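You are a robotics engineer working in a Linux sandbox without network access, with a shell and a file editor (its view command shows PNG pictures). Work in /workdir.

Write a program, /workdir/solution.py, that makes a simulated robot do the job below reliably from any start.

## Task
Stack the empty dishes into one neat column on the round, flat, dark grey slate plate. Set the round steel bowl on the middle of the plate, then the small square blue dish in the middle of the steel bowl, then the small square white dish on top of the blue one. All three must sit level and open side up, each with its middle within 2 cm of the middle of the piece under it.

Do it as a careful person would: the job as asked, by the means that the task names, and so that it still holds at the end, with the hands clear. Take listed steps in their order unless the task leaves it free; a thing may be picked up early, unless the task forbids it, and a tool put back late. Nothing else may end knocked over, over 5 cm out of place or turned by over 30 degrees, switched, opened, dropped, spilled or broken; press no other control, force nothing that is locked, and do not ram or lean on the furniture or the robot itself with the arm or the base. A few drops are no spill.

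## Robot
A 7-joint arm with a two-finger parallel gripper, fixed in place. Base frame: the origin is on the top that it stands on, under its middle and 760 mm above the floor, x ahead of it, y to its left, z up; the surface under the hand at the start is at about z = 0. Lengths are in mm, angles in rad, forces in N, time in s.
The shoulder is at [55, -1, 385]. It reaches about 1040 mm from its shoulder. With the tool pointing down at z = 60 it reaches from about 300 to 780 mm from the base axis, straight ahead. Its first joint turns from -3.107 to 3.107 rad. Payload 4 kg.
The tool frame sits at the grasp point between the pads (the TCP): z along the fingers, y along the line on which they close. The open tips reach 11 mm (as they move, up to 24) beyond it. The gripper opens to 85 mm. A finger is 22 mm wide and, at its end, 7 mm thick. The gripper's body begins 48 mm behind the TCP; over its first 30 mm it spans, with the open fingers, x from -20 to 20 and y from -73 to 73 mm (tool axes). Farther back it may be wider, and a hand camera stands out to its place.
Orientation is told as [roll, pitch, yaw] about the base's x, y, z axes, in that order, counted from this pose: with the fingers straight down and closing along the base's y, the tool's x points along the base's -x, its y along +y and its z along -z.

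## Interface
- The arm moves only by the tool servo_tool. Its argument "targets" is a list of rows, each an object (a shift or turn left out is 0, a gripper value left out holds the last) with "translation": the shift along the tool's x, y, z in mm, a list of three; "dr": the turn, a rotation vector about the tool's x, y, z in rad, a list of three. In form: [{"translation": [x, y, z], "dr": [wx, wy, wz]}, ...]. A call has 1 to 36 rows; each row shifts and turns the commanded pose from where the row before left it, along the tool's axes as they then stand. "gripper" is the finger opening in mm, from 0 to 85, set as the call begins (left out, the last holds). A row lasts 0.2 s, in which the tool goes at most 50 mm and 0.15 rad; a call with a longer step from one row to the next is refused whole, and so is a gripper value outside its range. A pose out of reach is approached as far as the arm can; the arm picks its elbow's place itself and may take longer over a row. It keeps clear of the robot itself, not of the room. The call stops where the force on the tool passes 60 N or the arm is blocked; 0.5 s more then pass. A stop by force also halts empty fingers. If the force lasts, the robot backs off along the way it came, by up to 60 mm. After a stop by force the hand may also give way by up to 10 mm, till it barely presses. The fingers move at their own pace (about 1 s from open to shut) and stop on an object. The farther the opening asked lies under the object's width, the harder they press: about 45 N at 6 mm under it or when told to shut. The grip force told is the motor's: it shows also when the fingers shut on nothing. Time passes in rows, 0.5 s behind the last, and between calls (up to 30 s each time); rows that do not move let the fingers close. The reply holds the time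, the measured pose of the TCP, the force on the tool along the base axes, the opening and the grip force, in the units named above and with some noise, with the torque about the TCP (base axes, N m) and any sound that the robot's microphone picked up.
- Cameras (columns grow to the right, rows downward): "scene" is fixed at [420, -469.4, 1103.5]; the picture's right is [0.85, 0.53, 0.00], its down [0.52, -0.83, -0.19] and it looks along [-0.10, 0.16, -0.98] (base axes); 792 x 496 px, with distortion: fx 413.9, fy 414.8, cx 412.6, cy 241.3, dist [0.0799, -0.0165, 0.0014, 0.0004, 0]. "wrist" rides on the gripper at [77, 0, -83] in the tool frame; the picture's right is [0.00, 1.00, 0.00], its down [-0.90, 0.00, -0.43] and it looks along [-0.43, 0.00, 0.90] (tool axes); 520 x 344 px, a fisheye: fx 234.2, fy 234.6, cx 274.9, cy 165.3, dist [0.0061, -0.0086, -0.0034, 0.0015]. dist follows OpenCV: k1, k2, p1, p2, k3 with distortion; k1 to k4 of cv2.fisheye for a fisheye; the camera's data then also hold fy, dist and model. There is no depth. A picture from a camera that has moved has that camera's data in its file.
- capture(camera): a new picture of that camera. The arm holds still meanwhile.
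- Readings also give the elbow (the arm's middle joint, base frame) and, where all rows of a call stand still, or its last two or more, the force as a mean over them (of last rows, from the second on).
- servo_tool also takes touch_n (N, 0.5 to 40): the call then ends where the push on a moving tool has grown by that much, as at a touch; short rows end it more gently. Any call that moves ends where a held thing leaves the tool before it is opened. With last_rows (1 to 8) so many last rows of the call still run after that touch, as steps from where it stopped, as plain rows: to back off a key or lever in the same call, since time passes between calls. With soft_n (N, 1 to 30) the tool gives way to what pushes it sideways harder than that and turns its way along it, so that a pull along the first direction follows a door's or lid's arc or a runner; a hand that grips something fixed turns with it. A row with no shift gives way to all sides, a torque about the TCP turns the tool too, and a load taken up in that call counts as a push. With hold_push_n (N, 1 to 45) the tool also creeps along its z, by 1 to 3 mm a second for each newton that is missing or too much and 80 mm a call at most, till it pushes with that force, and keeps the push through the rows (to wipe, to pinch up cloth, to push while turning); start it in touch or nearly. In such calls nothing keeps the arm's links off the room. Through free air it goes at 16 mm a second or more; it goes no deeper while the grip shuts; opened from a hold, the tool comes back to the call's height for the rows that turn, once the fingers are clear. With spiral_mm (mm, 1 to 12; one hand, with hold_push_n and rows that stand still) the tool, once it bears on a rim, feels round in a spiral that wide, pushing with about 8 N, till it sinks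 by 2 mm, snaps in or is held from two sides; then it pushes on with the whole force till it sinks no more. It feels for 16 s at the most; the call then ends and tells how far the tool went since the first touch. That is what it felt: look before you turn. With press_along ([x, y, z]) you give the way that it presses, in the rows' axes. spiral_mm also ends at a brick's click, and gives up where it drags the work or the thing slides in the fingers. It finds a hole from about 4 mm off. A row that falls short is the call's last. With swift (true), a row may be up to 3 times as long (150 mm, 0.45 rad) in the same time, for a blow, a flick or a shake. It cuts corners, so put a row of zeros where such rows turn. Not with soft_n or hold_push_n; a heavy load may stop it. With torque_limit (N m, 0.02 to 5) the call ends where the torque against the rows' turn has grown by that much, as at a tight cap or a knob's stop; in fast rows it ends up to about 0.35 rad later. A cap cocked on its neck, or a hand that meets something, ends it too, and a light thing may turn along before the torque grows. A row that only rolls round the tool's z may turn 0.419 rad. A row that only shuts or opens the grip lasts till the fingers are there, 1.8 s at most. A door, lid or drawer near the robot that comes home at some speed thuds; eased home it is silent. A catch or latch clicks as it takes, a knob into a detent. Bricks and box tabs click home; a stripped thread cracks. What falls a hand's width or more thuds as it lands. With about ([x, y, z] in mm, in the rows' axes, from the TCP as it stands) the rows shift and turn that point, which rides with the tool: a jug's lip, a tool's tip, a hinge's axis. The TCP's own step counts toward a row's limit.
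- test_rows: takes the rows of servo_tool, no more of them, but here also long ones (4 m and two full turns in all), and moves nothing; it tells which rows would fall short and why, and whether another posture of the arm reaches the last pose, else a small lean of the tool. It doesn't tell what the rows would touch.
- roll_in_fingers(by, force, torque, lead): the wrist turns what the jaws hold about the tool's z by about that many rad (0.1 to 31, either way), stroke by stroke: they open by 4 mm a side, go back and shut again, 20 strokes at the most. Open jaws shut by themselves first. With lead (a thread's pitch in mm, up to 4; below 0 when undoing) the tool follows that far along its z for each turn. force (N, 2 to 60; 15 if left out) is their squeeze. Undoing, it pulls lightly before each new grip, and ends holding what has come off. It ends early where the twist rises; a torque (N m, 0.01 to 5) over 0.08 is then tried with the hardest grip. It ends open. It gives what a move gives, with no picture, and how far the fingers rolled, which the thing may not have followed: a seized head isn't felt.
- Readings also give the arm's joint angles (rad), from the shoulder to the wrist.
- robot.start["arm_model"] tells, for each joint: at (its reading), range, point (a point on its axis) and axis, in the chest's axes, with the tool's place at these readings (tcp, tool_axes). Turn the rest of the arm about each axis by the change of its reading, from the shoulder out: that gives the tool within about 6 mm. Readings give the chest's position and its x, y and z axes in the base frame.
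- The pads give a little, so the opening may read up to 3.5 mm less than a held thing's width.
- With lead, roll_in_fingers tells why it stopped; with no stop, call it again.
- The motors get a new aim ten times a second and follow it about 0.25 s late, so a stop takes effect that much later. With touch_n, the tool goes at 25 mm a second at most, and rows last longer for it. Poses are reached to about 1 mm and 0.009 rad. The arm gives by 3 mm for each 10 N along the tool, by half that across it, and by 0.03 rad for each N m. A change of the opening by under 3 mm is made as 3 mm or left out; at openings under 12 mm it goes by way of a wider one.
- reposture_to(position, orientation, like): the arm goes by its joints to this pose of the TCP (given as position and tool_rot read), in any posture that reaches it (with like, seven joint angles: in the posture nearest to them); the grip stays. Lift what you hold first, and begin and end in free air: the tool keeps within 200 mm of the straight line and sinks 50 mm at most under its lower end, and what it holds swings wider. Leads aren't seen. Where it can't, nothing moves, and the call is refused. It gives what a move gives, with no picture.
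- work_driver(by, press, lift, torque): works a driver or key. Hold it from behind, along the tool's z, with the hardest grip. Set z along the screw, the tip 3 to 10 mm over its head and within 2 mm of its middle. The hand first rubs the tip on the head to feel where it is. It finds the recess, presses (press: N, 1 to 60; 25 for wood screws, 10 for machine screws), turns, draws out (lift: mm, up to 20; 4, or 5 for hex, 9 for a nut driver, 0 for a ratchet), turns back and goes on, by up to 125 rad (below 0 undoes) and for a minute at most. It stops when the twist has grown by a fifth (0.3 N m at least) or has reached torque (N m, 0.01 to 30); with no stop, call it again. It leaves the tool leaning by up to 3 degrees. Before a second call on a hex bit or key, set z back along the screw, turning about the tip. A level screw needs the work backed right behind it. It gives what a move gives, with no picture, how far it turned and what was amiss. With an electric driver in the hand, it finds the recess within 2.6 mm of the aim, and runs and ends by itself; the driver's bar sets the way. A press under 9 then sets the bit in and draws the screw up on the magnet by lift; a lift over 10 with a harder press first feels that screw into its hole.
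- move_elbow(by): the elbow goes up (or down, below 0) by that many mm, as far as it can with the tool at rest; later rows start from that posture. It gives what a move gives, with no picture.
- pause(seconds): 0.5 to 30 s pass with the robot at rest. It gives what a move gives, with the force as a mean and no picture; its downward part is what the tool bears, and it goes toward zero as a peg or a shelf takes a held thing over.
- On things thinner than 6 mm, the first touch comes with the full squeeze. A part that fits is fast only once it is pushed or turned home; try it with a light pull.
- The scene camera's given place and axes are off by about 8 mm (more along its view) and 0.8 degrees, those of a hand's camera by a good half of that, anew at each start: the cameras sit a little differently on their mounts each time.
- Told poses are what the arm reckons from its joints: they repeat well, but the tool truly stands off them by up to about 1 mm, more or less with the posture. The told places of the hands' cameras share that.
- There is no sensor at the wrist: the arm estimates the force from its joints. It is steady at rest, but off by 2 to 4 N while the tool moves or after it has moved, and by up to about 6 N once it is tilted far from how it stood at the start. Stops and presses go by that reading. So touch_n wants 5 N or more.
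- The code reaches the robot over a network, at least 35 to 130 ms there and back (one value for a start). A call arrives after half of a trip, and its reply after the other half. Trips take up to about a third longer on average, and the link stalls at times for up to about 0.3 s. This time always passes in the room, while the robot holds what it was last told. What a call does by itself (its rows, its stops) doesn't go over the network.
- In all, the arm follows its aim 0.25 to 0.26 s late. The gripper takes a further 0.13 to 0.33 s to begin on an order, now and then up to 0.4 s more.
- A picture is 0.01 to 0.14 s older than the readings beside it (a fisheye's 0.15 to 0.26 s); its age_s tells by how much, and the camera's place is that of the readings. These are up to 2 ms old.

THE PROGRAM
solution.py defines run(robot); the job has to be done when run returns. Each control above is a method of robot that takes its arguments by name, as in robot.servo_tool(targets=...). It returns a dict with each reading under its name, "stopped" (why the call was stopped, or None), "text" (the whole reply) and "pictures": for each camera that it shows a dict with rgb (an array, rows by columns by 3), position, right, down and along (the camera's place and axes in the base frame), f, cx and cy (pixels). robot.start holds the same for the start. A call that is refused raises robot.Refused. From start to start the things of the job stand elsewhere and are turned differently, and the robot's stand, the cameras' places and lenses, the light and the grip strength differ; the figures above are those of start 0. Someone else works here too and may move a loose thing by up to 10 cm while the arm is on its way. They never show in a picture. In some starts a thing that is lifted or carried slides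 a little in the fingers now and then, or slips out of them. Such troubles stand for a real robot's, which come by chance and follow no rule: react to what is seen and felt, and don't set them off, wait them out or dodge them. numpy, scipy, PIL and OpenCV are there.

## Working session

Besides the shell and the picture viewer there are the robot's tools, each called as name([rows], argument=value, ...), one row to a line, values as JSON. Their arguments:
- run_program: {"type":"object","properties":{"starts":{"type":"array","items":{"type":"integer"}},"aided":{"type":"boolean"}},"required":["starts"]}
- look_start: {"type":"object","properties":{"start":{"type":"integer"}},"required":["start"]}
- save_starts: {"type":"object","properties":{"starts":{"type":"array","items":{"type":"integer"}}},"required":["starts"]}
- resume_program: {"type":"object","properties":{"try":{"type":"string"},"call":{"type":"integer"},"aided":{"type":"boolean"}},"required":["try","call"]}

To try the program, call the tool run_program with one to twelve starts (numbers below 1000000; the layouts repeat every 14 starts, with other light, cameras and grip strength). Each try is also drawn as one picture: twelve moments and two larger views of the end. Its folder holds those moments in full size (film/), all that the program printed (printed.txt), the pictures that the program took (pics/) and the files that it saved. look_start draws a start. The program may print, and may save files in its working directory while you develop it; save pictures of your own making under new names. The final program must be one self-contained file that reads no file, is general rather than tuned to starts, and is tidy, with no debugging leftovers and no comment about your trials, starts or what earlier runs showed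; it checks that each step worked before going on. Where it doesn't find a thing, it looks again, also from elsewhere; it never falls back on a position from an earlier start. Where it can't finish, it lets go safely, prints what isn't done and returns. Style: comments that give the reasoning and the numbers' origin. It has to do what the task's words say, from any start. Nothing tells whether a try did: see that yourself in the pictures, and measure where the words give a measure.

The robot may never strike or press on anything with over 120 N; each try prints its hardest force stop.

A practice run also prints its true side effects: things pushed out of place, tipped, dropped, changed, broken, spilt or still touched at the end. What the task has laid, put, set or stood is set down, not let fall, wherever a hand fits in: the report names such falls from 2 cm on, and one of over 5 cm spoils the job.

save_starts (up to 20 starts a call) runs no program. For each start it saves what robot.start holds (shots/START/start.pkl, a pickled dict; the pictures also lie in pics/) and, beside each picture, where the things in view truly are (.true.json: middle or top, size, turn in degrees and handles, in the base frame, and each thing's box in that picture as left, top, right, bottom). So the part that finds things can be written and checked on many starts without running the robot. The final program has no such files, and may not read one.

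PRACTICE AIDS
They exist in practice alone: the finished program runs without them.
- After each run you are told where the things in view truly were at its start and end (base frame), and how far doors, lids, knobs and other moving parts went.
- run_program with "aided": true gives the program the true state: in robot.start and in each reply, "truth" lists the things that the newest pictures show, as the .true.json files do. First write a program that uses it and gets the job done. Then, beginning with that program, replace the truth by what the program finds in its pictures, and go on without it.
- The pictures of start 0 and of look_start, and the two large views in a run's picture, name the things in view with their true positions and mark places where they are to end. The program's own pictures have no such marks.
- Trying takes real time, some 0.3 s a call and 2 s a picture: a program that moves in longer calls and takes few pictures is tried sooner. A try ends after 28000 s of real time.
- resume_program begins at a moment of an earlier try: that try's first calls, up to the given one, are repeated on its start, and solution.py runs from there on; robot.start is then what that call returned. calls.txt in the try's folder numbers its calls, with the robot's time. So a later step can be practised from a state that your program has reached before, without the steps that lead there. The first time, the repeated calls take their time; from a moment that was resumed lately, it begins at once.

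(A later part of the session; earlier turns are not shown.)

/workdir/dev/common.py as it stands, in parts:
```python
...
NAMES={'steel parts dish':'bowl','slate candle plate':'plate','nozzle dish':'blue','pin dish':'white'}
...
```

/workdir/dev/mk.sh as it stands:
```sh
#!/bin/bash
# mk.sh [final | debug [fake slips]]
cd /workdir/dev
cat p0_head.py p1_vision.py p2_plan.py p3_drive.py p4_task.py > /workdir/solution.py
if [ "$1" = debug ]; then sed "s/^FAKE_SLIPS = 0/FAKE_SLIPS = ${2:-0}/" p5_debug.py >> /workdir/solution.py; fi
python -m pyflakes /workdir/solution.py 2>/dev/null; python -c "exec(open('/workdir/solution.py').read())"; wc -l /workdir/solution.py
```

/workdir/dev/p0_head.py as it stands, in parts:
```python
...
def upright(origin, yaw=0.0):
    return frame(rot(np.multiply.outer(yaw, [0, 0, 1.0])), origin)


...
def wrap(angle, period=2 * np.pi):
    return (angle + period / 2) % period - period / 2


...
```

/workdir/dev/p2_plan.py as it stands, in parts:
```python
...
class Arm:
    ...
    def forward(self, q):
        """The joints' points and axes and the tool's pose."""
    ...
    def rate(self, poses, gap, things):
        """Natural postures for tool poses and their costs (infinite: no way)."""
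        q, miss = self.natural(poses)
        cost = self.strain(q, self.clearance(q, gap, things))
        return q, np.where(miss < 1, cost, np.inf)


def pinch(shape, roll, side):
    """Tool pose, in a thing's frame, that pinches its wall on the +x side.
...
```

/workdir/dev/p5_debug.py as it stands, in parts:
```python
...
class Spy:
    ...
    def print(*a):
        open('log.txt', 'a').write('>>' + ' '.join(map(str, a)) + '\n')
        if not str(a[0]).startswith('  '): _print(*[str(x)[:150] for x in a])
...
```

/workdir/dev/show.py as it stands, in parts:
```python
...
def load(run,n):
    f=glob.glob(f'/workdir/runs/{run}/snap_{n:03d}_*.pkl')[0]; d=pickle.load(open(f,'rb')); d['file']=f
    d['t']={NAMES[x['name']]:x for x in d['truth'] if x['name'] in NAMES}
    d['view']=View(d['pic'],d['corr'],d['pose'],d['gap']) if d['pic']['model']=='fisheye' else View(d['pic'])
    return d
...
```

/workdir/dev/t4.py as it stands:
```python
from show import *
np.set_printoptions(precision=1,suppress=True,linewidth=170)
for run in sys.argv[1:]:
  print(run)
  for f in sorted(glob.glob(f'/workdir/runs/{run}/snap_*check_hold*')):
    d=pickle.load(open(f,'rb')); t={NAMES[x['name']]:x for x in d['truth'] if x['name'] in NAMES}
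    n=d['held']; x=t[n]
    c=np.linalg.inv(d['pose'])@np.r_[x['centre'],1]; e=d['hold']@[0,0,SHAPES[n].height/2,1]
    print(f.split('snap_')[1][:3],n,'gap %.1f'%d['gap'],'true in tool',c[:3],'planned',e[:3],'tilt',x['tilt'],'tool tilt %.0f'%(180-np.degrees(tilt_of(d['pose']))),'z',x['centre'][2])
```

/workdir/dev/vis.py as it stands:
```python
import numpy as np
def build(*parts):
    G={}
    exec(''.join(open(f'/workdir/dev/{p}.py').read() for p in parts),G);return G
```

resume_program(try="018_start207", call=19, aided=true)

```text
start 207: the program ran to its end; ended at 71 s after 31 calls; force stops 0; side effects: parts dish is still touched; picture: runs/019_start207/film.png
truly, at the start (base frame, mm): steel parts dish middle [742.0, 690.0, 21.0], turned 87.0 degrees; slate candle plate middle [576.0, 525.0, 3.0], turned -79.0 degrees; nozzle dish middle [378.0, 386.0, 7.0], turned 160.0 degrees; parts dish top [742.0, 690.0, 14.0], turned 87.0 degrees; pin dish middle [211.0, 342.0, 7.0], turned 44.0 degrees; kraft notebook middle [636.0, 278.0, 4.0], turned 142.0 degrees; dial middle [559.0, 7.0, 48.0], turned to 0.0 degrees (shut 0.0, open 355.0); kitchen scale tare button middle [268.0, -20.0, 19.0], slid to -0.0 (shut 0.0, open 2.0); pocket lighter middle [633.0, 110.0, 7.0], turned -57.0 degrees; kitchen scale middle [368.0, -42.0, 9.0], turned -135.0 degrees; kitchen timer middle [559.0, 7.0, 17.0], turned -135.0 degrees; pocket lighter middle [704.0, 186.0, 7.0], turned -39.0 degrees; push pin middle [650.0, 30.0, 4.0], turned -135.0 degrees
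truly, at the end (base frame, mm): steel parts dish middle [734.0, 681.0, 23.0], turned 90.0 degrees; slate candle plate middle [576.0, 525.0, 3.0], turned -79.0 degrees; nozzle dish middle [378.0, 386.0, 7.0], turned 160.0 degrees; parts dish top [734.0, 681.0, 16.0], turned 90.0 degrees; pin dish middle [211.0, 342.0, 7.0], turned 44.0 degrees; pocket torch middle [885.0, 437.0, 52.0], turned 135.0 degrees; torch tail cap middle [885.0, 437.0, 112.0], turned 135.0 degrees; wrapped plaster middle [969.0, 488.0, 0.0], its own corners [[957.0, 534.0, 0.0], [953.0, 446.0, 0.0], [953.0, 446.0, 0.0], [984.0, 528.0, 1.0]], 100% lying open; till receipt middle [847.0, 372.0, 0.0], its own corners [[810.0, 411.0, 0.0], [811.0, 351.0, 0.0], [878.0, 335.0, 0.0], [887.0, 391.0, 1.0]], 100% lying open; push pin middle [1001.0, 572.0, 5.0], turned -59.0 degrees; gift voucher middle [758.0, 349.0, 0.0], its own corners [[736.0, 376.0, 1.0], [722.0, 335.0, 1.0], [772.0, 320.0, 0.0], [803.0, 368.0, 1.0]], 100% lying open; gift voucher middle [756.0, 344.0, 1.0], its own corners [[735.0, 371.0, 2.0], [720.0, 333.0, 1.0], [769.0, 315.0, 1.0], [800.0, 358.0, 1.0]], 100% lying open; gas lever middle [1009.0, 529.0, 8.0], slid to -0.0 (shut 0.0, open 3.0); paper tab middle [928.0, 403.0, 0.0], its own corners [[938.0, 422.0, 0.0], [908.0, 396.0, 0.0], [918.0, 385.0, 0.0], [949.0, 410.0, 0.0]], 100% lying open; spark wheel middle [1011.0, 521.0, 8.0], turned to 0.0 degrees (shut 0.0, open 360.0); paper tissue strip middle [1022.0, 562.0, 1.0], its own corners [[940.0, 719.0, 0.0], [872.0, 651.0, 0.0], [1096.0, 396.0, 11.0], [1159.0, 481.0, 3.0]], 100% lying open
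truly, parts that move: dial turns from 0 (shut) to 355 (open) degrees: 0 at the start, 0 to 0 on the way, 0 at the end; kitchen scale tare button slides from 0 (shut) to 2 (open) mm: -0 at the start, -0 to -0 on the way, -0 at the end; ring box lid turns from 0 (shut) to 100 (open) degrees: -0 at the start, -0 to -0 on the way, -0 at the end; gas lever slides from 0 (shut) to 3 (open) mm: -0 at the start, -0 to -0 on the way, -0 at the end; spark wheel turns from 0 (shut) to 360 (open) degrees: 0 at the start, 0 to 0 on the way, 0 at the end
62, 3.133] [1.8, 0.6, -2.8] [0.834, 1.552, 0.473, 0.456, -0.588, 0.449, -0.431] None
 p 47.8 [744.5, 609.2, 40.9] [-0.434, 0.62, 3.133] [1.8, 0.6, -2.8] [0.834, 1.552, 0.473, 0.456, -0.588, 0.449, -0.431] None
 p 48.9 [744.5, 609.2, 40.9] [-0.434, 0.62, 3.133] [1.8, 0.6, -2.8] [0.834, 1.552, 0.473, 0.456, -0.588, 0.449, -0.431] None
down 50.2 [747.0, 610.0, 38.3] [-0.447, 0.632, 3.126] [-2.7, -5.7, 8.3] [0.833, 1.559, 0.466, 0.457, -0.59, 0.422, -0.422] None
 p 51.3 [747.2, 610.2, 38.2] [-0.447, 0.632, 3.124] [-2.2, -5.2, 8.1] [0.833, 1.56, 0.466, 0.456, -0.59, 0.422, -0.424] None
 p 52.4 [747.3, 610.3, 38.2] [-0.448, 0.633, 3.124] [-1.8, -4.8, 7.9] [0.833, 1.56, 0.466, 0.456, -0.59, 0.422, -0.426] None
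 p 53.4 [747.3, 610.4, 38.2] [-0.448, 0.633, 3.124] [-1.4, -4.5, 7.7] [0.833, 1.56, 0.468, 0.454, -0.59, 0.422, -0.426] None
 p 54.5 [747.4, 610.5, 38.2] [-0.448, 0.633, 3.124] [-1.1, -4.1, 7.5] [0.833, 1.562, 0.468, 0.454, -0.588, 0.422, -0.426] None
 p 55.5 [747.3, 610.7, 38.1] [-0.448, 0.633, 3.124] [-0.9, -3.9, 7.4] [0.833, 1.562, 0.468, 0.454, -0.588, 0.422, -0.428] None
 p 56.6 [747.3, 610.8, 38.0] [-0.448, 0.633, 3.124] [-0.8, -3.8, 7.3] [0.833, 1.562, 0.468, 0.452, -0.588, 0.422, -0.428] None
slow up 59.7 [745.2, 609.7, 41.4] [-0.429, 0.623, 3.133] [0.8, -0.3, -2.5] [0.836, 1.555, 0.482, 0.447, -0.579, 0.454, -0.445] None
 p 60.8 [745.0, 609.6, 41.0] [-0.429, 0.623, 3.134] [0.8, -0.3, -2.5] [0.836, 1.555, 0.482, 0.447, -0.579, 0.454, -0.445] None
 p 61.8 [745.1, 609.6, 41.1] [-0.429, 0.623, 3.134] [0.9, -0.3, -2.5] [0.836, 1.555, 0.482, 0.447, -0.579, 0.454, -0.445] None
 p 62.9 [745.1, 609.6, 41.0] [-0.429, 0.623, 3.134] [0.9, -0.3, -2.6] [0.836, 1.555, 0.482, 0.447, -0.579, 0.454, -0.445] None
 p 63.9 [745.1, 609.6, 41.0] [-0.429, 0.623, 3.134] [0.8, -0.3, -2.6] [0.836, 1.555, 0.482, 0.447, -0.579, 0.454, -0.445] None
slow down 66.3 [747.1, 610.9, 38.3] [-0.443, 0.63, 3.128] [-3.1, -4.9, 8.3] [0.831, 1.564, 0.468, 0.445, -0.583, 0.433, -0.431] None
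 p 67.4 [747.2, 611.0, 38.3] [-0.445, 0.632, 3.128] [-2.6, -4.5, 8.1] [0.831, 1.564, 0.468, 0.443, -0.583, 0.433, -0.433] None
 p 68.4 [747.3, 611.1, 38.3] [-0.445, 0.632, 3.128] [-2.3, -4.1, 7.9] [0.831, 1.564, 0.469, 0.443, -0.583, 0.433, -0.433] None
 p 69.5 [747.4, 611.2, 38.3] [-0.445, 0.632, 3.128] [-2.1, -3.8, 7.7] [0.831, 1.564, 0.469, 0.443, -0.583, 0.433, -0.433] None
 p 70.5 [747.5, 611.3, 38.2] [-0.445, 0.632, 3.128] [-1.8, -3.6, 7.7] [0.831, 1.566, 0.469, 0.442, -0.583, 0.431, -0.435] None
```

```bash
cd /workdir; cat runs/019_start207/printed.txt | cut -c1-200; cd dev; ./mk.sh final >/dev/null; python - <<'EOF'
import pickle
s=pickle.load(open('/workdir/shots/11/start.pkl','rb'))
print(s['arm_model'])
EOF
```

```text
start 33.0 [752.0, 618.1, 38.8] [-0.457, 0.643, 3.12] [1.5, 1.7, 1.0] [0.826, 1.597, 0.511, 0.367, -0.59, 0.457, -0.473] None
up 34.4 [748.2, 613.8, 40.9] [-0.44, 0.634, 3.129] [1.2, 0.2, -1.4] [0.834, 1.573, 0.501, 0.414, -0.588, 0.456, -0.457] None
 p 35.4 [748.6, 613.9, 41.9] [-0.441, 0.633, 3.128] [1.1, 0.1, -1.3] [0.834, 1.571, 0.501, 0.414, -0.59, 0.456, -0.457] None
 p 36.5 [748.5, 614.2, 42.6] [-0.441, 0.633, 3.128] [1.2, 0.2, -2.0] [0.834, 1.571, 0.501, 0.414, -0.59, 0.456, -0.457] None
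 p 37.5 [749.0, 614.3, 43.3] [-0.443, 0.635, 3.128] [1.2, 0.2, -1.9] [0.834, 1.569, 0.501, 0.414, -0.59, 0.456, -0.457] None
 p 38.6 [749.1, 614.4, 44.1] [-0.443, 0.635, 3.126] [1.1, 0.1, -2.0] [0.834, 1.569, 0.501, 0.414, -0.59, 0.456, -0.457] None
 p 39.6 [750.0, 614.8, 46.2] [-0.445, 0.637, 3.126] [0.9, 0.3, -2.1] [0.833, 1.567, 0.501, 0.412, -0.588, 0.457, -0.457] None
 p 40.7 [750.3, 615.3, 46.7] [-0.447, 0.637, 3.124] [0.9, 0.3, -2.1] [0.833, 1.567, 0.501, 0.412, -0.588, 0.457, -0.457] None
 p 41.8 [750.5, 615.2, 47.4] [-0.447, 0.637, 3.124] [0.9, 0.3, -2.1] [0.833, 1.566, 0.501, 0.412, -0.588, 0.457, -0.457] None
 p 42.8 [750.5, 615.6, 47.8] [-0.449, 0.639, 3.124] [1.0, 0.3, -2.1] [0.833, 1.566, 0.501, 0.412, -0.588, 0.457, -0.457] None
up 44.7 [745.3, 609.9, 43.8] [-0.436, 0.622, 3.131] [2.0, 0.5, -2.6] [0.834, 1.548, 0.473, 0.456, -0.588, 0.449, -0.431] stopped in row 4: the arm was blocked; the commanded pose is now the measured o
 p 45.7 [744.5, 609.2, 40.8] [-0.434, 0.62, 3.133] [1.7, 0.6, -2.8] [0.834, 1.552, 0.473, 0.456, -0.588, 0.449, -0.431] None
 p 46.8 [744.5, 609.2, 40.8] [-0.434, 0.62, 3.133] [1.8, 0.6, -2.8] [0.834, 1.552, 0.473, 0.456, -0.588, 0.449, -0.431] None
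 p 47.8 [744.5, 609.2, 40.9] [-0.434, 0.62, 3.133] [1.8, 0.6, -2.8] [0.834, 1.552, 0.473, 0.456, -0.588, 0.449, -0.431] None
 p 48.9 [744.5, 609.2, 40.9] [-0.434, 0.62, 3.133] [1.8, 0.6, -2.8] [0.834, 1.552, 0.473, 0.456, -0.588, 0.449, -0.431] None
down 50.2 [747.0, 610.0, 38.3] [-0.447, 0.632, 3.126] [-2.7, -5.7, 8.3] [0.833, 1.559, 0.466, 0.457, -0.59, 0.422, -0.422] None
 p 51.3 [747.2, 610.2, 38.2] [-0.447, 0.632, 3.124] [-2.2, -5.2, 8.1] [0.833, 1.56, 0.466, 0.456, -0.59, 0.422, -0.424] None
 p 52.4 [747.3, 610.3, 38.2] [-0.448, 0.633, 3.124] [-1.8, -4.8, 7.9] [0.833, 1.56, 0.466, 0.456, -0.59, 0.422, -0.426] None
 p 53.4 [747.3, 610.4, 38.2] [-0.448, 0.633, 3.124] [-1.4, -4.5, 7.7] [0.833, 1.56, 0.468, 0.454, -0.59, 0.422, -0.426] None
 p 54.5 [747.4, 610.5, 38.2] [-0.448, 0.633, 3.124] [-1.1, -4.1, 7.5] [0.833, 1.562, 0.468, 0.454, -0.588, 0.422, -0.426] None
 p 55.5 [747.3, 610.7, 38.1] [-0.448, 0.633, 3.124] [-0.9, -3.9, 7.4] [0.833, 1.562, 0.468, 0.454, -0.588, 0.422, -0.428] None
 p 56.6 [747.3, 610.8, 38.0] [-0.448, 0.633, 3.124] [-0.8, -3.8, 7.3] [0.833, 1.562, 0.468, 0.452, -0.588, 0.422, -0.428] None
slow up 59.7 [745.2, 609.7, 41.4] [-0.429, 0.623, 3.133] [0.8, -0.3, -2.5] [0.836, 1.555, 0.482, 0.447, -0.579, 0.454, -0.445] None
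 p 60.8 [745.0, 609.6, 41.0] [-0.429, 0.623, 3.134] [0.8, -0.3, -2.5] [0.836, 1.555, 0.482, 0.447, -0.579, 0.454, -0.445] None
 p 61.8 [745.1, 609.6, 41.1] [-0.429, 0.623, 3.134] [0.9, -0.3, -2.5] [0.836, 1.555, 0.482, 0.447, -0.579, 0.454, -0.445] None
 p 62.9 [745.1, 609.6, 41.0] [-0.429, 0.623, 3.134] [0.9, -0.3, -2.6] [0.836, 1.555, 0.482, 0.447, -0.579, 0.454, -0.445] None
 p 63.9 [745.1, 609.6, 41.0] [-0.429, 0.623, 3.134] [0.8, -0.3, -2.6] [0.836, 1.555, 0.482, 0.447, -0.579, 0.454, -0.445] None
slow down 66.3 [747.1, 610.9, 38.3] [-0.443, 0.63, 3.128] [-3.1, -4.9, 8.3] [0.831, 1.564, 0.468, 0.445, -0.583, 0.433, -0.431] None
 p 67.4 [747.2, 611.0, 38.3] [-0.445, 0.632, 3.128] [-2.6, -4.5, 8.1] [0.831, 1.564, 0.468, 0.443, -0.583, 0.433, -0.433] None
 p 68.4 [747.3, 611.1, 38.3] [-0.445, 0.632, 3.128] [-2.3, -4.1, 7.9] [0.831, 1.564, 0.469, 0.443, -0.583, 0.433, -0.433] None
 p 69.5 [747.4, 611.2, 38.3] [-0.445, 0.632, 3.128] [-2.1, -3.8, 7.7] [0.831, 1.564, 0.469, 0.443, -0.583, 0.433, -0.433] None
 p 70.5 [747.5, 611.3, 38.2] [-0.445, 0.632, 3.128] [-1.8, -3.6, 7.7] [0.831, 1.566, 0.469, 0.442, -0.583, 0.431, -0.435] None
{'at': [0.32498, 0.41905, -0.34331, 2.01655, 0.2049, 0.73915, 2.34834], 'range': [[-3.05433, 3.05433], [-2.19911, 2.19911], [-3.05433, 3.05433], [0.03491, 2.53073], [-3.05433, 3.05433], [-2.04204, 2.04204], [-3.05433, 3.05433]], 'point': [[60.0, 0.0, -128.3], [61.7, -5.1, 0.0], [144.9, 16.2, 192.2], [222.2, 48.6, 385.3], [316.9, 153.6, 232.0], [366.8, 204.5, 153.6], [366.6, 204.6, -13.8]], 'axis': [[0.0, 0.0, 1.0], [-0.3193, 0.9477, 0.0], [-0.3856, -0.1299, -0.9135], [-0.5921, 0.7942, 0.137], [-0.4722, -0.4796, 0.7396], [-0.7126, 0.7016, 0.0], [0.0005, 0.0005, 1.0]], 'slides': [False, False, False, False, False, False, False], 'tcp': [366.5, 204.5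, -155.9], 'tool_axes': [[-1.0, 0.0001, 0.0005], [0.0001, 1.0, -0.0005], [-0.0005, -0.0005, -1.0]]}
```

```bash
cd /workdir/dev; cat > t7.py <<'EOF'
import pickle,numpy as np
from vis import build
G=build('p0_head','p1_vision','p2_plan','p3_drive','p4_task'); globals().update({k:v for k,v in G.items() if k[0]!='_'})
np.set_printoptions(precision=2,suppress=True,linewidth=160)
s=pickle.load(open('/workdir/shots/11/start.pkl','rb')); arm=Arm(s)
def moment(q):
    p,a,t=arm.forward(np.atleast_2d(q))
    sh,el,wr=p[:,1],p[:,3],p[:,5]
    pts=[(2.33,(sh+el)/2),(0.93,el+0.35*(wr-el)),(0.68,el+0.85*(wr-el)),(0.68,wr+0.2*(t[:,:3,3]-wr)),(0.5,wr+0.4*(t[:,:3,3]-wr)),(1.2,wr+0.68*(t[:,:3,3]-wr))]
    tau=sum(m*9.81e-3*(np.cross(x-sh,[0,0,-1.0])*a[:,1]).sum(1) for m,x in pts)
    return tau, np.linalg.norm(wr[:,:2]-arm.pivot,axis=1), np.linalg.norm(t[:,:2,3]-arm.pivot,axis=1), np.linalg.norm(el[:,:2]-arm.pivot,axis=1)
if __name__=='__main__':
  for tag,q in [('bad6',[0.826, 1.597, 0.511, 0.367, -0.59, 0.457, -0.473]),('bad8',[0.829, 1.592, 0.49, 0.382, -0.569, 0.443, -0.48]),('bad10',[0.843, 1.576, 0.51, 0.428, -0.621, 0.422, -0.447]),
   ('bad36',[0.714, 1.557, -0.127, 0.456, 0.29, 0.361, -0.728]),('bad38',[0.707, 1.569, -0.171, 0.424, 0.328, 0.387, -0.724]),('ok12',[0.887, 1.56, 0.188, 0.435, 0.41, 0.504, -1.384]),('ok20',[0.876, 1.548, 0.161, 0.464, 0.428, 0.476, -1.368]),('ok28',[0.869, 1.55, 0.164, 0.454, 0.386, 0.475, -1.312]),
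   ('blocked',[0.834, 1.552, 0.473, 0.456, -0.588, 0.449, -0.431])]:
    print(tag,np.ravel(moment(np.array(q))))
EOF
python t7.py; cd /workdir; grep -h -A1 "pick 1 {'gripper': 0}" runs/*/log.txt | grep -v "^--" | awk -F'|' '{print $1,$3,$9}' | awk 'NR%2==1{a=$0} NR%2==0{print a" ==> "$0}' | sed 's/joint angles://g; s/position://g' | awk '{ if (1) print }' | grep -E "\[(6[5-9]|7|8)[0-9]+\.|, -?(6|7|8)[0-9][0-9]\." | cut -c1-230 | head -40
```

```text
bad6 [ 33.04 713.48 928.55 420.63]
bad8 [ 33.01 712.26 927.74 420.69]
bad10 [ 32.88 709.15 925.01 420.83]
bad36 [ 32.88 705.1  921.94 420.79]
bad38 [ 32.96 707.93 924.03 420.84]
ok12 [ 32.66 707.69 906.64 420.83]
ok20 [ 32.62 705.29 906.05 420.76]
ok28 [ 32.67 706.37 907.65 420.77]
blocked [ 32.77 708.25 916.29 420.83]
#6 pick 1 {'gripper': 0}    [650.7, 580.1, 37.5]    [0.77, 1.436, 0.023, 0.517, -0.066, 0.792, -1.028] ==> #6 pick 4 {}    [650.0, 580.5, 55.5]    [0.771, 1.398, 0.023, 0.552, -0.065, 0.791, -1.028]
#21 pick 1 {'gripper': 0}    [692.6, 68.0, 30.3]    [0.206, 1.244, 0.197, 0.948, -0.159, 1.023, -0.225] ==> #21 pick 4 {}    [692.2, 68.2, 47.7]    [0.209, 1.216, 0.199, 0.955, -0.154, 1.047, -0.227]
#26 pick 1 {'gripper': 0}    [661.9, 26.6, 31.4]    [0.171, 1.173, 0.201, 1.136, -0.141, 0.911, -0.239] ==> #26 pick 4 {}    [661.9, 26.3, 49.1]    [0.173, 1.141, 0.202, 1.141, -0.136, 0.935, -0.241]
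#53 pick 1 {'gripper': 0}    [840.3, -22.3, 31.0]    [0.136, 1.379, 0.311, 0.686, -0.126, 0.808, -0.586] ==> #53 pick 4 {}    [839.8, -22.7, 48.2]    [0.136, 1.347, 0.311, 0.7, -0.122, 0.827, -0.581]
#58 pick 1 {'gripper': 0}    [822.0, 11.3, 31.1]    [-0.075, 1.464, 0.204, 0.457, -0.579, 1.133, -1.761] ==> #58 pick 4 {}    [822.3, 11.1, 48.5]    [-0.075, 1.435, 0.204, 0.471, -0.576, 1.148, -1.766]
#6 pick 1 {'gripper': 0}    [865.2, -28.6, 37.0]    [-0.03, 1.4, 0.211, 0.604, -0.429, 0.826, -1.037] ==> #6 pick 4 {}    [864.9, -27.6, 54.9]    [-0.024, 1.365, 0.215, 0.625, -0.422, 0.836, -1.04]
#11 pick 1 {'gripper': 0}    [650.6, -22.1, 43.1]    [-0.297, 1.269, -0.284, 0.953, -0.014, 1.157, 0.66] ==> #11 pick 4 {}    [650.1, -22.5, 60.5]    [-0.3, 1.241, -0.29, 0.958, -0.017, 1.182, 0.656]
#7 pick 1 {'gripper': 0}    [671.9, 661.7, 39.2]    [0.824, 1.571, -0.007, 0.307, 0.016, 0.641, -0.668] ==> #7 pick 4 {}    [670.2, 659.0, 48.4]    [0.824, 1.541, -0.007, 0.34, 0.017, 0.646, -0.668]
#9 pick 1 {'gripper': 0}    [673.8, 666.4, 37.7]    [0.82, 1.616, -0.082, 0.204, 0.106, 0.696, -0.681] ==> #9 pick 4 {}    [673.7, 666.3, 56.4]    [0.819, 1.567, -0.082, 0.262, 0.106, 0.691, -0.684]
#7 pick 1 {'gripper': 0}    [865.1, -27.0, 36.9]    [0.035, 1.417, 0.464, 0.602, -0.717, 0.881, -0.953] ==> #7 pick 4 {}    [866.1, -26.6, 55.5]    [0.04, 1.386, 0.468, 0.611, -0.707, 0.899, -0.958]
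#12 pick 1 {'gripper': 0}    [801.4, -27.6, 36.4]    [-0.056, 1.283, 0.234, 0.908, -0.674, 0.796, -0.382] ==> #12 pick 4 {}    [801.1, -27.9, 54.2]    [-0.051, 1.253, 0.244, 0.913, -0.663, 0.82, -0.396]
#6 pick 1 {'gripper': 0}    [752.4, 618.0, 38.6]    [0.826, 1.597, 0.511, 0.367, -0.59, 0.457, -0.473] ==> #6 pick 4 {}    [748.4, 614.2, 43.3]    [0.833, 1.566, 0.489, 0.422, -0.593, 0.45, -0.447]
#8 pick 1 {'gripper': 0}    [750.4, 618.9, 38.4]    [0.829, 1.592, 0.49, 0.382, -0.569, 0.443, -0.48] ==> #8 pick 4 {}    [746.8, 613.8, 39.5]    [0.836, 1.567, 0.478, 0.429, -0.567, 0.442, -0.463]
#10 pick 1 {'gripper': 0}    [747.5, 617.8, 38.8]    [0.843, 1.576, 0.51, 0.428, -0.621, 0.422, -0.447] ==> #10 pick 4 {}    [745.9, 614.8, 48.4]    [0.85, 1.546, 0.504, 0.464, -0.616, 0.429, -0.435]
#12 pick 1 {'gripper': 0}    [725.3, 615.5, 38.1]    [0.887, 1.56, 0.188, 0.435, 0.41, 0.504, -1.384] ==> #12 pick 4 {}    [724.8, 615.3, 56.5]    [0.888, 1.517, 0.183, 0.478, 0.408, 0.503, -1.375]
#20 pick 1 {'gripper': 0}    [725.6, 614.4, 38.2]    [0.876, 1.548, 0.161, 0.464, 0.428, 0.476, -1.368] ==> #20 pick 4 {}    [725.2, 614.1, 55.3]    [0.876, 1.51, 0.154, 0.496, 0.424, 0.483, -1.358]
#28 pick 1 {'gripper': 0}    [727.3, 615.0, 38.6]    [0.869, 1.55, 0.164, 0.454, 0.386, 0.475, -1.312] ==> #28 pick 4 {}    [726.6, 614.8, 57.9]    [0.873, 1.504, 0.164, 0.501, 0.384, 0.469, -1.311]
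#36 pick 1 {'gripper': 0}    [746.8, 615.4, 38.9]    [0.714, 1.557, -0.127, 0.456, 0.29, 0.361, -0.728] ==> #36 pick 4 {}    [742.8, 612.0, 41.4]    [0.714, 1.536, -0.122, 0.483, 0.29, 0.37, -0.731]
#38 pick 1 {'gripper': 0}    [747.5, 616.8, 38.9]    [0.707, 1.569, -0.171, 0.424, 0.328, 0.387, -0.724] ==> #38 pick 4 {}    [743.6, 612.8, 41.4]    [0.707, 1.545, -0.161, 0.459, 0.328, 0.393, -0.735]
#41 pick 1 {'gripper': 0}    [731.6, 618.8, 38.6]    [0.894, 1.574, 0.34, 0.407, 0.113, 0.483, -1.203] ==> #41 pick 4 {}    [731.1, 617.3, 53.4]    [0.899, 1.536, 0.335, 0.45, 0.113, 0.48, -1.192]
#14 pick 1 {'gripper': 0}    [690.4, 63.3, 28.1]    [0.176, 1.199, 0.18, 1.072, -0.216, 0.89, -0.183] ==> #14 pick 4 {}    [690.0, 62.8, 46.4]    [0.178, 1.168, 0.182, 1.079, -0.211, 0.913, -0.185]
#21 pick 1 {'gripper': 0}    [839.0, -24.0, 31.1]    [0.152, 1.374, 0.374, 0.71, -0.216, 0.796, -0.532] ==> #21 pick 4 {}    [839.2, -23.4, 48.8]    [0.154, 1.344, 0.374, 0.719, -0.211, 0.817, -0.531]
#29 pick 1 {'gripper': 0}    [838.6, -25.0, 31.3]    [0.133, 1.365, 0.314, 0.719, -0.147, 0.784, -0.552] ==> #29 pick 4 {}    [838.2, -25.2, 49.2]    [0.134, 1.335, 0.314, 0.731, -0.145, 0.803, -0.546]
#37 pick 1 {'gripper': 0}    [801.7, -34.9, 30.2]    [0.089, 1.391, 0.358, 0.613, -0.272, 1.033, -0.574] ==> #37 pick 4 {}    [801.6, -35.3, 47.9]    [0.091, 1.361, 0.358, 0.625, -0.269, 1.051, -0.571]
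#45 pick 1 {'gripper': 0}    [802.1, -36.4, 29.8]    [0.072, 1.384, 0.302, 0.623, -0.218, 1.016, -0.583] ==> #45 pick 4 {}    [802.2, -37.0, 47.9]    [0.072, 1.356, 0.302, 0.628, -0.215, 1.038, -0.579]
#12 pick 1 {'gripper': 0}    [80.9, -250.3, 30.9]    [-1.255, 0.939, 0.227, 2.168, -0.318, 0.41, 0.494] ==> #12 pick 4 {}    [81.2, -249.7, 49.2]    [-1.239, 0.888, 0.248, 2.178, -0.304, 0.452, 0.483]
```

```bash
cd /workdir/dev; python - <<'EOF'
import json,glob,numpy as np
from common import NAMES
for s in range(14):
    row=[]
    for k in range(s,80,14):
        fs=glob.glob(f'/workdir/shots/{k}/pics/*.true.json')
        d={}
        for f in fs:
            j=json.load(open(f)); 
            if isinstance(j,dict): j=j.get('things',j)
            for x in j:
                if x['name'] in NAMES: d[NAMES[x['name']]]=x['centre']
        row.append(' '.join(f"{n[:2]}{np.hypot(d[n][0]-60,d[n][1]):.0f}" for n in ('plate','bowl','blue','white') if n in d))
    print(s,' | '.join(row))
EOF
```

```text
0 pl483 bo798 bl237 wh170 | pl483 bo798 bl237 wh170 | pl483 bo798 bl237 wh170 | pl483 bo798 bl237 wh170 | pl483 bo798 bl237 wh170 | pl483 bo798 bl237 wh170
1 pl530 bo878 bl304 wh239 | pl530 bo878 bl304 wh239 | pl530 bo878 bl304 wh239 | pl530 bo878 bl304 wh239 | pl530 bo878 bl304 wh239 | pl530 bo878 bl304 wh239
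2 pl571 bo800 bl256 wh385 | pl571 bo800 bl256 wh385 | pl571 bo800 bl256 wh385 | pl571 bo800 bl256 wh385 | pl571 bo800 bl256 wh385 | pl571 bo800 bl256 wh385
3 pl420 bo186 bl745 wh704 | pl420 bo186 bl745 wh704 | pl420 bo186 bl745 wh704 | pl420 bo186 bl745 wh704 | pl420 bo186 bl745 wh705 | pl420 bo186 bl745 wh704
4 pl249 bo312 bl415 wh525 | pl249 bo312 bl415 wh525 | pl249 bo312 bl415 wh525 | pl249 bo312 bl415 wh525 | pl249 bo312 bl415 wh525 | pl249 bo312 bl415 wh525
5 pl390 bo947 bl387 wh243 | pl390 bo947 bl387 wh243 | pl390 bo947 bl387 wh243 | pl390 bo947 bl387 wh243 | pl390 bo947 bl387 wh243 | pl390 bo947 bl387 wh243
6 pl537 bo874 bl320 wh315 | pl537 bo874 bl320 wh315 | pl537 bo874 bl320 wh315 | pl537 bo874 bl320 wh315 | pl537 bo874 bl320 wh315 | pl537 bo874 bl320 wh315
7 pl353 bo673 bl146 wh243 | pl353 bo673 bl146 wh243 | pl353 bo673 bl146 wh243 | pl353 bo673 bl146 wh243 | pl353 bo673 bl146 wh243 | pl353 bo673 bl146 wh243
8 pl551 bo829 bl318 wh257 | pl551 bo829 bl318 wh257 | pl551 bo829 bl318 wh257 | pl551 bo829 bl318 wh257 | pl551 bo829 bl318 wh257 | pl551 bo829 bl318 wh257
9 pl544 bo861 bl298 wh257 | pl544 bo861 bl298 wh257 | pl544 bo861 bl298 wh257 | pl544 bo861 bl298 wh257 | pl544 bo861 bl298 wh257 | pl544 bo861 bl298 wh257
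10 pl467 bo890 bl236 wh385 | pl467 bo890 bl236 wh385 | pl467 bo890 bl236 wh385 | pl467 bo890 bl236 wh385 | pl467 bo890 bl236 wh385
11 pl736 bo970 bl500 wh374 | pl736 bo970 bl500 wh374 | pl736 bo970 bl500 wh374 | pl736 bo970 bl500 wh374 | pl736 bo970 bl500 wh374
12 pl593 bo852 bl404 wh241 | pl593 bo852 bl404 wh241 | pl593 bo852 bl404 wh241 | pl593 bo852 bl404 wh241 | pl593 bo852 bl404 wh241
13 pl429 bo200 bl646 wh807 | pl429 bo200 bl646 wh807 | pl429 bo200 bl646 wh807 | pl429 bo200 bl646 wh807 | pl429 bo200 bl646 wh807
```

```bash
cd /workdir/dev; cat > t8.py <<'EOF'
from t7 import *
def com(q):
    p,a,t=arm.forward(q)
    return np.linalg.norm(0.34*p[:,3,:2]+0.39*p[:,5,:2]+0.27*t[:,:2,3]-arm.pivot,axis=1)
for tag,q in [('bad10',[0.843, 1.576, 0.51, 0.428, -0.621, 0.422, -0.447]),('bad36',[0.714, 1.557, -0.127, 0.456, 0.29, 0.361, -0.728]),('ok12',[0.887, 1.56, 0.188, 0.435, 0.41, 0.504, -1.384]),('blocked',[0.834, 1.552, 0.473, 0.456, -0.588, 0.449, -0.431]),('201bad',[0.824, 1.571, -0.007, 0.307, 0.016, 0.641, -0.668]),('201ok',[0.82, 1.616, -0.082, 0.204, 0.106, 0.696, -0.681]),('41',[0.894, 1.574, 0.34, 0.407, 0.113, 0.483, -1.203])]:
    print(tag,com(np.array([q])),moment(np.array(q))[0])
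for R in (1000,970,947,890):
  pose=upright([60+R*np.cos(.8),R*np.sin(.8),0]); shape=SHAPES['bowl']
  options=[(yaw,roll,side) for yaw in np.radians(np.arange(0,360,15)) for roll in np.radians(np.arange(-60,61,10)) for side in (1,-1)]
  grips=np.array([upright([0,0,0],yaw)@pinch(shape,roll,side) for yaw,roll,side in options])
  q,cost=arm.rate(pose@grips,38,[]); c=com(q); o=np.array(options)
  print(R)
  for r in range(0,61,10):
    m=(np.abs(np.abs(np.degrees(o[:,1]))-r)<1)&np.isfinite(cost)
    if m.any():
        i=np.flatnonzero(m)[np.argsort(c[m])[:4]]
        print('  roll',r,[(round(np.degrees(wrap(o[k,0]-.8-np.pi))),round(c[k]),round(cost[k],1)) for k in i])
EOF
python t8.py
```

```text
bad10 [668.96] [32.88]
bad36 [666.91] [32.88]
ok12 [662.86] [32.66]
blocked [666.28] [32.77]
201bad [667.35] [32.97]
201ok [670.54] [33.13]
41 [665.86] [32.77]
1000
  roll 50 [(59, 678, np.float64(2.4)), (59, 678, np.float64(4.5)), (-61, 679, np.float64(2.5)), (-61, 679, np.float64(4.6))]
  roll 60 [(-61, 670, np.float64(2.2)), (59, 670, np.float64(2.2)), (74, 676, np.float64(1.9)), (-76, 677, np.float64(2.1))]
970
  roll 40 [(-46, 667, np.float64(0.9)), (-46, 667, np.float64(0.7)), (44, 668, np.float64(0.8)), (44, 668, np.float64(0.9))]
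  roll 50 [(-46, 659, np.float64(2.2)), (-46, 659, np.float64(0.8)), (59, 660, np.float64(0.5)), (59, 660, np.float64(2.3))]
  roll 60 [(-61, 646, np.float64(1.7)), (59, 647, np.float64(1.7)), (-46, 654, np.float64(2.3)), (44, 655, np.float64(2.3))]
947
  roll 30 [(-31, 662, np.float64(1.1)), (-31, 662, np.float64(1.0)), (44, 662, np.float64(0.5)), (44, 662, np.float64(1.0))]
  roll 40 [(-46, 651, np.float64(0.6)), (-46, 651, np.float64(0.5)), (44, 652, np.float64(0.5)), (44, 652, np.float64(0.5))]
  roll 50 [(-46, 643, np.float64(2.1)), (-46, 643, np.float64(0.9)), (59, 643, np.float64(0.4)), (59, 643, np.float64(2.4))]
  roll 60 [(59, 631, np.float64(1.5)), (-61, 632, np.float64(1.4)), (-46, 639, np.float64(2.7)), (44, 641, np.float64(2.5))]
890
  roll 0 [(-1, 639, np.float64(0.5)), (-1, 639, np.float64(0.5)), (14, 643, np.float64(0.5)), (14, 643, np.float64(0.8))]
  roll 10 [(-16, 636, np.float64(0.6)), (14, 636, np.float64(0.4)), (-16, 636, np.float64(0.4)), (14, 636, np.float64(0.5))]
  roll 20 [(29, 629, np.float64(0.4)), (29, 629, np.float64(0.6)), (-31, 629, np.float64(0.6)), (-31, 629, np.float64(0.4))]
  roll 30 [(-31, 621, np.float64(0.4)), (-31, 621, np.float64(0.5)), (44, 621, np.float64(0.3)), (44, 621, np.float64(0.7))]
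  roll 40 [(-46, 609, np.float64(0.5)), (-46, 609, np.float64(0.5)), (44, 610, np.float64(0.5)), (44, 610, np.float64(0.5))]
  roll 50 [(-46, 599, np.float64(2.2)), (-46, 599, np.float64(0.8)), (44, 600, np.float64(0.9)), (44, 600, np.float64(2.2))]
  roll 60 [(-46, 589, np.float64(2.8)), (44, 594, np.float64(3.1)), (59, 596, np.float64(1.2)), (-61, 597, np.float64(1.2))]
```

```bash
cd /workdir/dev; cat > t9.py <<'EOF'
import glob,pickle,numpy as np,os
from common import NAMES
np.set_printoptions(precision=0,suppress=True,linewidth=160)
for run in sorted(glob.glob('/workdir/runs/*')):
    last={}; prevheld=None; pp=None
    for f in sorted(glob.glob(run+'/snap_*.pkl')):
        try: d=pickle.load(open(f,'rb'))
        except Exception as e: continue
        if 'held' not in d: continue
        for x in d['truth']:
            n=NAMES.get(x['name'])
            if not n: continue
            c=np.array(x['centre'])
            if n in last and not last[n][2] and d['held']!=n and np.linalg.norm(c-last[n][0])>12:
                print(os.path.basename(run),n,last[n][0],'->',c,'%.0f'%np.linalg.norm(c-last[n][0]),last[n][1][5:-4],os.path.basename(f)[5:-4],'held',d['held'],'hand dist %.0f -> %.0f'%(np.linalg.norm(last[n][3]-last[n][0]),np.linalg.norm(d['pose'][:3,3]-last[n][0])))
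            last[n]=(c,os.path.basename(f),d['held']==n,d['pose'][:3,3])
EOF
python t9.py; python t4.py 018_start206 018_start201 | head -70
```

```text
012_start12 bowl [650. 614.  21.] -> [612. 572.  21.] 57 005_pick-step 006_pick-step held None hand dist 165 -> 104
013_start77 bowl [733.  14.  21.] -> [662.  33.  21.] 73 008_pick-step 009_pick-step held None hand dist 159 -> 105
016_start13 bowl [258. -29.  21.] -> [308. -59.  21.] 58 006_pick-step 007_pick-step held None hand dist 163 -> 106
016_start20 white [487.  83.  10.] -> [476.  90.   7.] 13 027_pick-step 028_look_down_on-find held None hand dist 74 -> 140
018_start201 plate [340. 272.   3.] -> [266. 193.   3.] 108 015_check_hold-new 016_check_hold-new held bowl hand dist 351 -> 96
018_start201 white [269. 124.   7.] -> [241.  65.   7.] 65 015_check_hold-new 016_check_hold-new held bowl hand dist 513 -> 210
018_start206 plate [317. 390.   3.] -> [245. 309.   3.] 108 008_check_hold-new 009_check_hold-new held bowl hand dist 375 -> 95
018_start206
008 bowl gap 3.2 true in tool [ -3.6 -60.5  40.7] planned [ -0.9 -60.6  41.6] tilt 1 tool tilt 21 z 39.0
009 bowl gap 2.8 true in tool [  3.5 -58.9  65.2] planned [ -4.9 -60.4  41.1] tilt 6 tool tilt 21 z 25.0
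010 bowl gap 2.4 true in tool [ -0.7 -60.8  63. ] planned [ -4.9 -60.4  41.1] tilt 1 tool tilt 21 z 22.0
013 bowl gap 5.2 true in tool [ -2.9 -61.8  39.1] planned [ -4.2 -60.9  40.9] tilt 2 tool tilt 23 z 41.0
014 bowl gap 5.2 true in tool [ -1.9 -61.   45.6] planned [ -3.9 -61.1  39.4] tilt 3 tool tilt 22 z 44.0
015 bowl gap 5.2 true in tool [ -2.1 -61.   46.2] planned [ -4.1 -60.4  41.5] tilt 1 tool tilt 21 z 33.0
021 bowl gap 2.8 true in tool [  0.9 -61.1  38.7] planned [  0.8 -60.6  39.7] tilt 1 tool tilt 21 z 39.0
022 bowl gap 2.8 true in tool [  0.8 -60.4  39.8] planned [ -0.5 -60.5  38.7] tilt 0 tool tilt 20 z 49.0
023 bowl gap 2.8 true in tool [  0.7 -60.2  39.8] planned [ -1.4 -60.3  37.4] tilt 1 tool tilt 21 z 41.0
028 blue gap 4.0 true in tool [ 2.8 38.1 24.5] planned [ 1.9 38.5 24.4] tilt 0 tool tilt 20 z 25.0
029 blue gap 4.0 true in tool [ 5.8 37.5 32.8] planned [ 2.6 38.8 23.2] tilt 6 tool tilt 21 z 66.0
030 blue gap 4.0 true in tool [ 5.4 37.5 32.7] planned [ 5.5 38.5 26.6] tilt 6 tool tilt 20 z 37.0
034 white gap 4.0 true in tool [  1.6 -37.6  21.6] planned [ -0.  -37.5  21.7] tilt 0 tool tilt 0 z 25.0
035 white gap 4.0 true in tool [  1.9 -37.2  26. ] planned [  0.7 -37.5  20.4] tilt 2 tool tilt 1 z 72.0
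036 white gap 4.0 true in tool [  1.8 -37.7  25.9] planned [  2.2 -37.5  23.5] tilt 2 tool tilt 2 z 55.0
018_start201
010 bowl gap 7.1 true in tool [-22.1 -57.5  44.8] planned [-14.3 -62.1  39.3] tilt 1 tool tilt 36 z 30.0
015 bowl gap 2.7 true in tool [ 1.5 60.9 39.8] planned [ 0.  60.4 40.2] tilt 1 tool tilt 21 z 40.0
016 bowl gap 2.7 true in tool [ 8.  59.3 64.9] planned [ 1.4 60.7 38.3] tilt 6 tool tilt 20 z 25.0
019 bowl gap 5.1 true in tool [-0.7 61.8 39.1] planned [-0.1 60.9 39.8] tilt 1 tool tilt 21 z 40.0
024 bowl gap 4.4 true in tool [ -2.4 -60.8  39.9] planned [ -0.  -60.8  40.1] tilt 0 tool tilt 21 z 39.0
025 bowl gap 4.4 true in tool [ -2.4 -60.7  39.5] planned [ -2.5 -60.5  38.8] tilt 1 tool tilt 21 z 51.0
032 bowl gap 4.8 true in tool [  1.4 -60.9  40.6] planned [  0.1 -60.4  40.7] tilt 0 tool tilt 21 z 39.0
033 bowl gap 4.8 true in tool [  2.7 -60.6  43.7] planned [  1.4 -60.2  38.9] tilt 0 tool tilt 21 z 53.0
034 bowl gap 4.8 true in tool [  2.2 -61.   43.7] planned [  3.  -60.1  41.6] tilt 0 tool tilt 21 z 41.0
043 blue gap 4.1 true in tool [-0.1 37.8 23.6] planned [ 0.1 37.8 23.2] tilt 0 tool tilt 10 z 25.0
044 blue gap 4.1 true in tool [ 0.7 37.7 27. ] planned [ 0.5 37.7 23.7] tilt 1 tool tilt 11 z 73.0
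045 blue gap 4.1 true in tool [ 1.  38.  26.8] planned [ 1.8 37.8 26.1] tilt 1 tool tilt 11 z 43.0
```

```bash
cd /workdir; grep ">>" runs/018_start209/log.txt | cut -c1-170; echo; grep ">>" runs/018_start201/log.txt | cut -c1-170
```

```text
>>  #1 spot plate True 1 true [488.0, -34.0, 3.0] tilt 0 err [-5.3 -0.9  0. ] yaw -0 tilt 0
>>  #23 spot blue False 1 true [490.0, -37.0, 27.0] tilt 0 err [-0.5 -2.6 -0. ] yaw 0 tilt 0
>>Trouble: the blue is not where it was
>>  #24 hold white true [864.0, 5.0, 25.0] tilt 2 err [-1.1  1.1 -5.6] yaw 0 tilt -1
>>  #25 spot white True 1 true [866.0, 5.0, 7.0] tilt 0 err [-4.1 -2.6  0. ] yaw 0 tilt 0
>>  #27 spot blue True 2 true [490.0, -37.0, 27.0] tilt 0 err [-0.1 -0.2  0. ] yaw -0 tilt 0
>>  #27 spot bowl True 2 true [490.0, -36.0, 27.0] tilt 0 err [-1.3 -0.8  0. ] yaw 0 tilt 0
>>  #31 spot blue False 1 true [490.0, -37.0, 27.0] tilt 0 err [-0.1 -0.2  0. ] yaw -0 tilt 0
>>Trouble: the blue is not where it was
>>Trouble: stopped in row 22: the held thing left the tool; the commanded pose is now the measured one
>>  #33 spot white True 2 true [829.0, -5.0, 7.0] tilt 0 err [-1.8  0.2  0. ] yaw 1 tilt 0
>>  #35 spot blue True 2 true [490.0, -37.0, 27.0] tilt 0 err [ 0.  -0.2  0. ] yaw -0 tilt 0
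>>  #35 spot bowl True 2 true [490.0, -36.0, 27.0] tilt 0 err [-0.9 -0.9  0. ] yaw 0 tilt 0
>>  #38 hold white true [827.0, -7.0, 25.0] tilt 0 err [-2.7  2.6 -2.8] yaw 1 tilt 1
>>  #39 hold white true [494.0, -39.0, 79.0] tilt 0 err [-2.3  0.8 -5.5] yaw 0 tilt 1
>>  #39 spot blue False 1 true [490.0, -37.0, 27.0] tilt 0 err [ 0.  -0.2  0. ] yaw -0 tilt 0
>>Trouble: the blue is not where it was
>>  #40 hold white true [830.0, -9.0, 29.0] tilt 1 err [-0.5  1.1 -6.9] yaw 1 tilt -1
>>  #41 spot white True 1 true [829.0, -7.0, 7.0] tilt 0 err [-1.6 -4.3  0. ] yaw 1 tilt 0
>>  #43 spot blue True 2 true [490.0, -37.0, 27.0] tilt 0 err [ 0.3 -0.5  0. ] yaw -0 tilt 0
>>  #43 spot bowl True 2 true [490.0, -36.0, 27.0] tilt 0 err [-1.1 -1.  -0. ] yaw 0 tilt 0
>>  #51 spot bowl True 2 true [490.0, -36.0, 27.0] tilt 0 err [-1.  -0.8 -0. ] yaw 0 tilt 0
>>  #51 spot white True 2 true [492.0, -37.0, 41.0] tilt 0 err [-1.9  0.   0. ] yaw 1 tilt 0
>>  #51 spot plate False 2 true [488.0, -34.0, 3.0] tilt 0 err [-0.4 -2.2 -0. ] yaw -0 tilt 0
>>Done: bowl, blue dish and white dish are stacked on the plate.
>>END [('bowl', [490.0, -36.0, 27.0], 0), ('plate', [488.0, -34.0, 3.0], 0), ('blue', [490.0, -37.0, 27.0], 0), ('white', [492.0, -37.0, 41.0], 0)] cpu 117

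>>  #1 spot plate True 1 true [340.0, 272.0, 3.0] tilt 0 err [-2.9 -8.2 -0. ] yaw 0 tilt 0
>>  #2 spot plate True 1 true [340.0, 272.0, 3.0] tilt 0 err [-9.7 -1.2  0. ] yaw 0 tilt 0
>>  reposture [ 1.3  0.7  0.8  2.1 -0.7  0.7 -0.5] [ 0.8  0.5 -0.   2.   0.   0.6 -1.2]
>>  #3 spot plate True 1 true [340.0, 272.0, 3.0] tilt 0 err [-6.1  9.7  0. ] yaw 0 tilt 0
>>Trouble: the arm fell short of a pose
>>  #10 hold bowl true [658.0, 736.0, 30.0] tilt 1 err [2.9 2.5 7. ] yaw -0 tilt 0
>>Trouble: stopped in row 15: the held thing left the tool; the commanded pose is now the measured one
>>  #12 spot bowl True 2 true [575.0, 593.0, 21.0] tilt 0 err [-1.3  1.3  0. ] yaw -0 tilt 0
>>Trouble: the bowl does not sit in the fingers as planned
>>Trouble: stopped in row 12: the held thing left the tool; the commanded pose is now the measured one
>>  #21 spot bowl True 2 true [506.0, 478.0, 21.0] tilt 0 err [-1.   1.4  0. ] yaw -0 tilt 0
>>  #25 spot plate False 1 true [266.0, 193.0, 3.0] tilt 0 err [73.  80.3  0. ] yaw 0 tilt 0
>>Trouble: the plate is not where it was
>>Trouble: stopped in row 15: the held thing left the tool; the commanded pose is now the measured one
>>  #27 spot bowl True 2 true [501.0, 483.0, 21.0] tilt 0 err [-1.2  0.  -0. ] yaw 0 tilt 0
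>>  #29 spot plate True 2 true [266.0, 193.0, 3.0] tilt 0 err [-0.7  0.9 -0. ] yaw 0 tilt 0
>>  #29 spot blue False 2 true [199.0, 361.0, 7.0] tilt 0 err [-10.8  14.1  -0. ] yaw 0 tilt 0
>>  #29 spot white False 2 true [241.0, 65.0, 7.0] tilt 0 err [19.4 72.   0. ] yaw -13 tilt 0
>>Trouble: stopped in row 4: the held thing left the tool; the commanded pose is now the measured one
>>  #40 spot blue True 2 true [198.0, 361.0, 7.0] tilt 0 err [-0.   0.6 -2.5] yaw -0 tilt 5
>>  #40 spot bowl True 2 true [265.0, 193.0, 27.0] tilt 0 err [ 1.   0.8 -0. ] yaw -0 tilt 0
>>Trouble: no grip on the white is in reach
>>  #48 spot white True 2 true [241.0, 65.0, 7.0] tilt 0 err [-0.6 -0.7  0. ] yaw 0 tilt 0
>>  #48 spot bowl True 2 true [265.0, 193.0, 27.0] tilt 0 err [-0.1  0.8 -0. ] yaw -0 tilt 0
>>  #48 spot blue True 2 true [264.0, 192.0, 27.0] tilt 0 err [-0.3  0.7 -0. ] yaw -1 tilt 0
>>Trouble: the fingers met something on their way to the white
>>  #52 spot white True 2 true [241.0, 65.0, 7.0] tilt 0 err [-0.3  0.5  0. ] yaw 0 tilt 0
>>  #52 spot bowl True 2 true [265.0, 193.0, 27.0] tilt 0 err [-0.3  1.  -0. ] yaw -0 tilt 0
>>  #52 spot blue True 2 true [264.0, 192.0, 27.0] tilt 0 err [ 0.1  1.1 -0. ] yaw -0 tilt 0
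>>Trouble: the fingers met something on their way to the white
>>  #56 spot white True 2 true [241.0, 65.0, 7.0] tilt 0 err [-0.4  0.3  0. ] yaw 1 tilt 0
>>  #56 spot bowl True 2 true [265.0, 193.0, 27.0] tilt 0 err [-0.5  0.7  0. ] yaw -0 tilt 0
>>  #56 spot blue True 2 true [264.0, 192.0, 27.0] tilt 0 err [0.  0.6 0. ] yaw 0 tilt 0
>>Trouble: the fingers met something on their way to the white
>>  #60 spot white True 2 true [241.0, 65.0, 7.0] tilt 0 err [-0.6  0.2  0. ] yaw 0 tilt 0
>>  #60 spot bowl True 2 true [265.0, 193.0, 27.0] tilt 0 err [-0.4  0.9 -0. ] yaw -0 tilt 0
>>  #60 spot blue True 2 true [264.0, 192.0, 27.0] tilt 0 err [-0.   0.9 -0. ] yaw -0 tilt 0
>>  #61 spot bowl False 1 true [265.0, 193.0, 27.0] tilt 0 err [-0.4  0.9 -0. ] yaw -0 tilt 0
>>Trouble: the fingers met something on their way to the white
>>  #64 spot white True 2 true [241.0, 65.0, 7.0] tilt 0 err [-0.4  0.1  0. ] yaw 0 tilt 0
>>  #64 spot bowl True 2 true [265.0, 193.0, 27.0] tilt 0 err [-0.1  0.9 -0. ] yaw -0 tilt 0
>>  #64 spot blue True 2 true [264.0, 192.0, 27.0] tilt 0 err [ 0.1  0.9 -0. ] yaw 0 tilt 0
>>  #65 spot bowl False 1 true [265.0, 193.0, 27.0] tilt 0 err [-0.1  0.9 -0. ] yaw -0 tilt 0
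>>Trouble: the fingers met something on their way to the white
>>  #68 spot white True 2 true [241.0, 65.0, 7.0] tilt 0 err [-0.4  0.3  0. ] yaw 1 tilt 0
>>  #68 spot bowl True 2 true [265.0, 193.0, 27.0] tilt 0 err [-0.2  0.8  0. ] yaw -0 tilt 0
>>  #68 spot blue True 2 true [264.0, 192.0, 27.0] tilt 0 err [0.1 0.9 0. ] yaw -0 tilt 0
>>  #69 spot blue False 1 true [264.0, 192.0, 27.0] tilt 0 err [0.1 0.9 0. ] yaw -0 tilt 0
>>Trouble: the fingers met something on their way to the white
>>  #72 spot white True 2 true [241.0, 65.0, 7.0] tilt 0 err [-0.5  0.5  0. ] yaw 1 tilt 0
>>  #72 spot bowl True 2 true [265.0, 193.0, 27.0] tilt 0 err [-0.2  0.9  0. ] yaw -0 tilt 0
>>  #72 spot blue True 2 true [264.0, 192.0, 27.0] tilt 0 err [-0.   1.3  0. ] yaw -0 tilt 0
>>  #73 spot bowl False 1 true [265.0, 193.0, 27.0] tilt 0 err [-0.2  0.9  0. ] yaw -0 tilt 0
>>Trouble: the fingers met something on their way to the white
>>  #76 spot white True 2 true [241.0, 65.0, 7.0] tilt 0 err [-0.6  0.4  0. ] yaw 1 tilt 0
>>  #76 spot bowl True 2 true [265.0, 193.0, 27.0] tilt 0 err [-0.4  0.9  0. ] yaw -0 tilt 0
>>  #76 spot blue True 2 true [264.0, 192.0, 27.0] tilt 0 err [-0.2  1.1  0. ] yaw -0 tilt 0
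>>  #77 spot bowl False 1 true [265.0, 193.0, 27.0] tilt 0 err [-0.4  0.9  0. ] yaw -0 tilt 0
>>  #77 spot blue False 1 true [264.0, 192.0, 27.0] tilt 0 err [-0.2  1.1  0. ] yaw -0 tilt 0
>>Trouble: the fingers met something on their way to the white
>>Not done: the white on the blue
>>END [('bowl', [265.0, 193.0, 27.0], 0), ('plate', [266.0, 193.0, 3.0], 0), ('blue', [264.0, 192.0, 27.0], 0), ('white', [241.0, 65.0, 7.0], 0)] cpu 291
```

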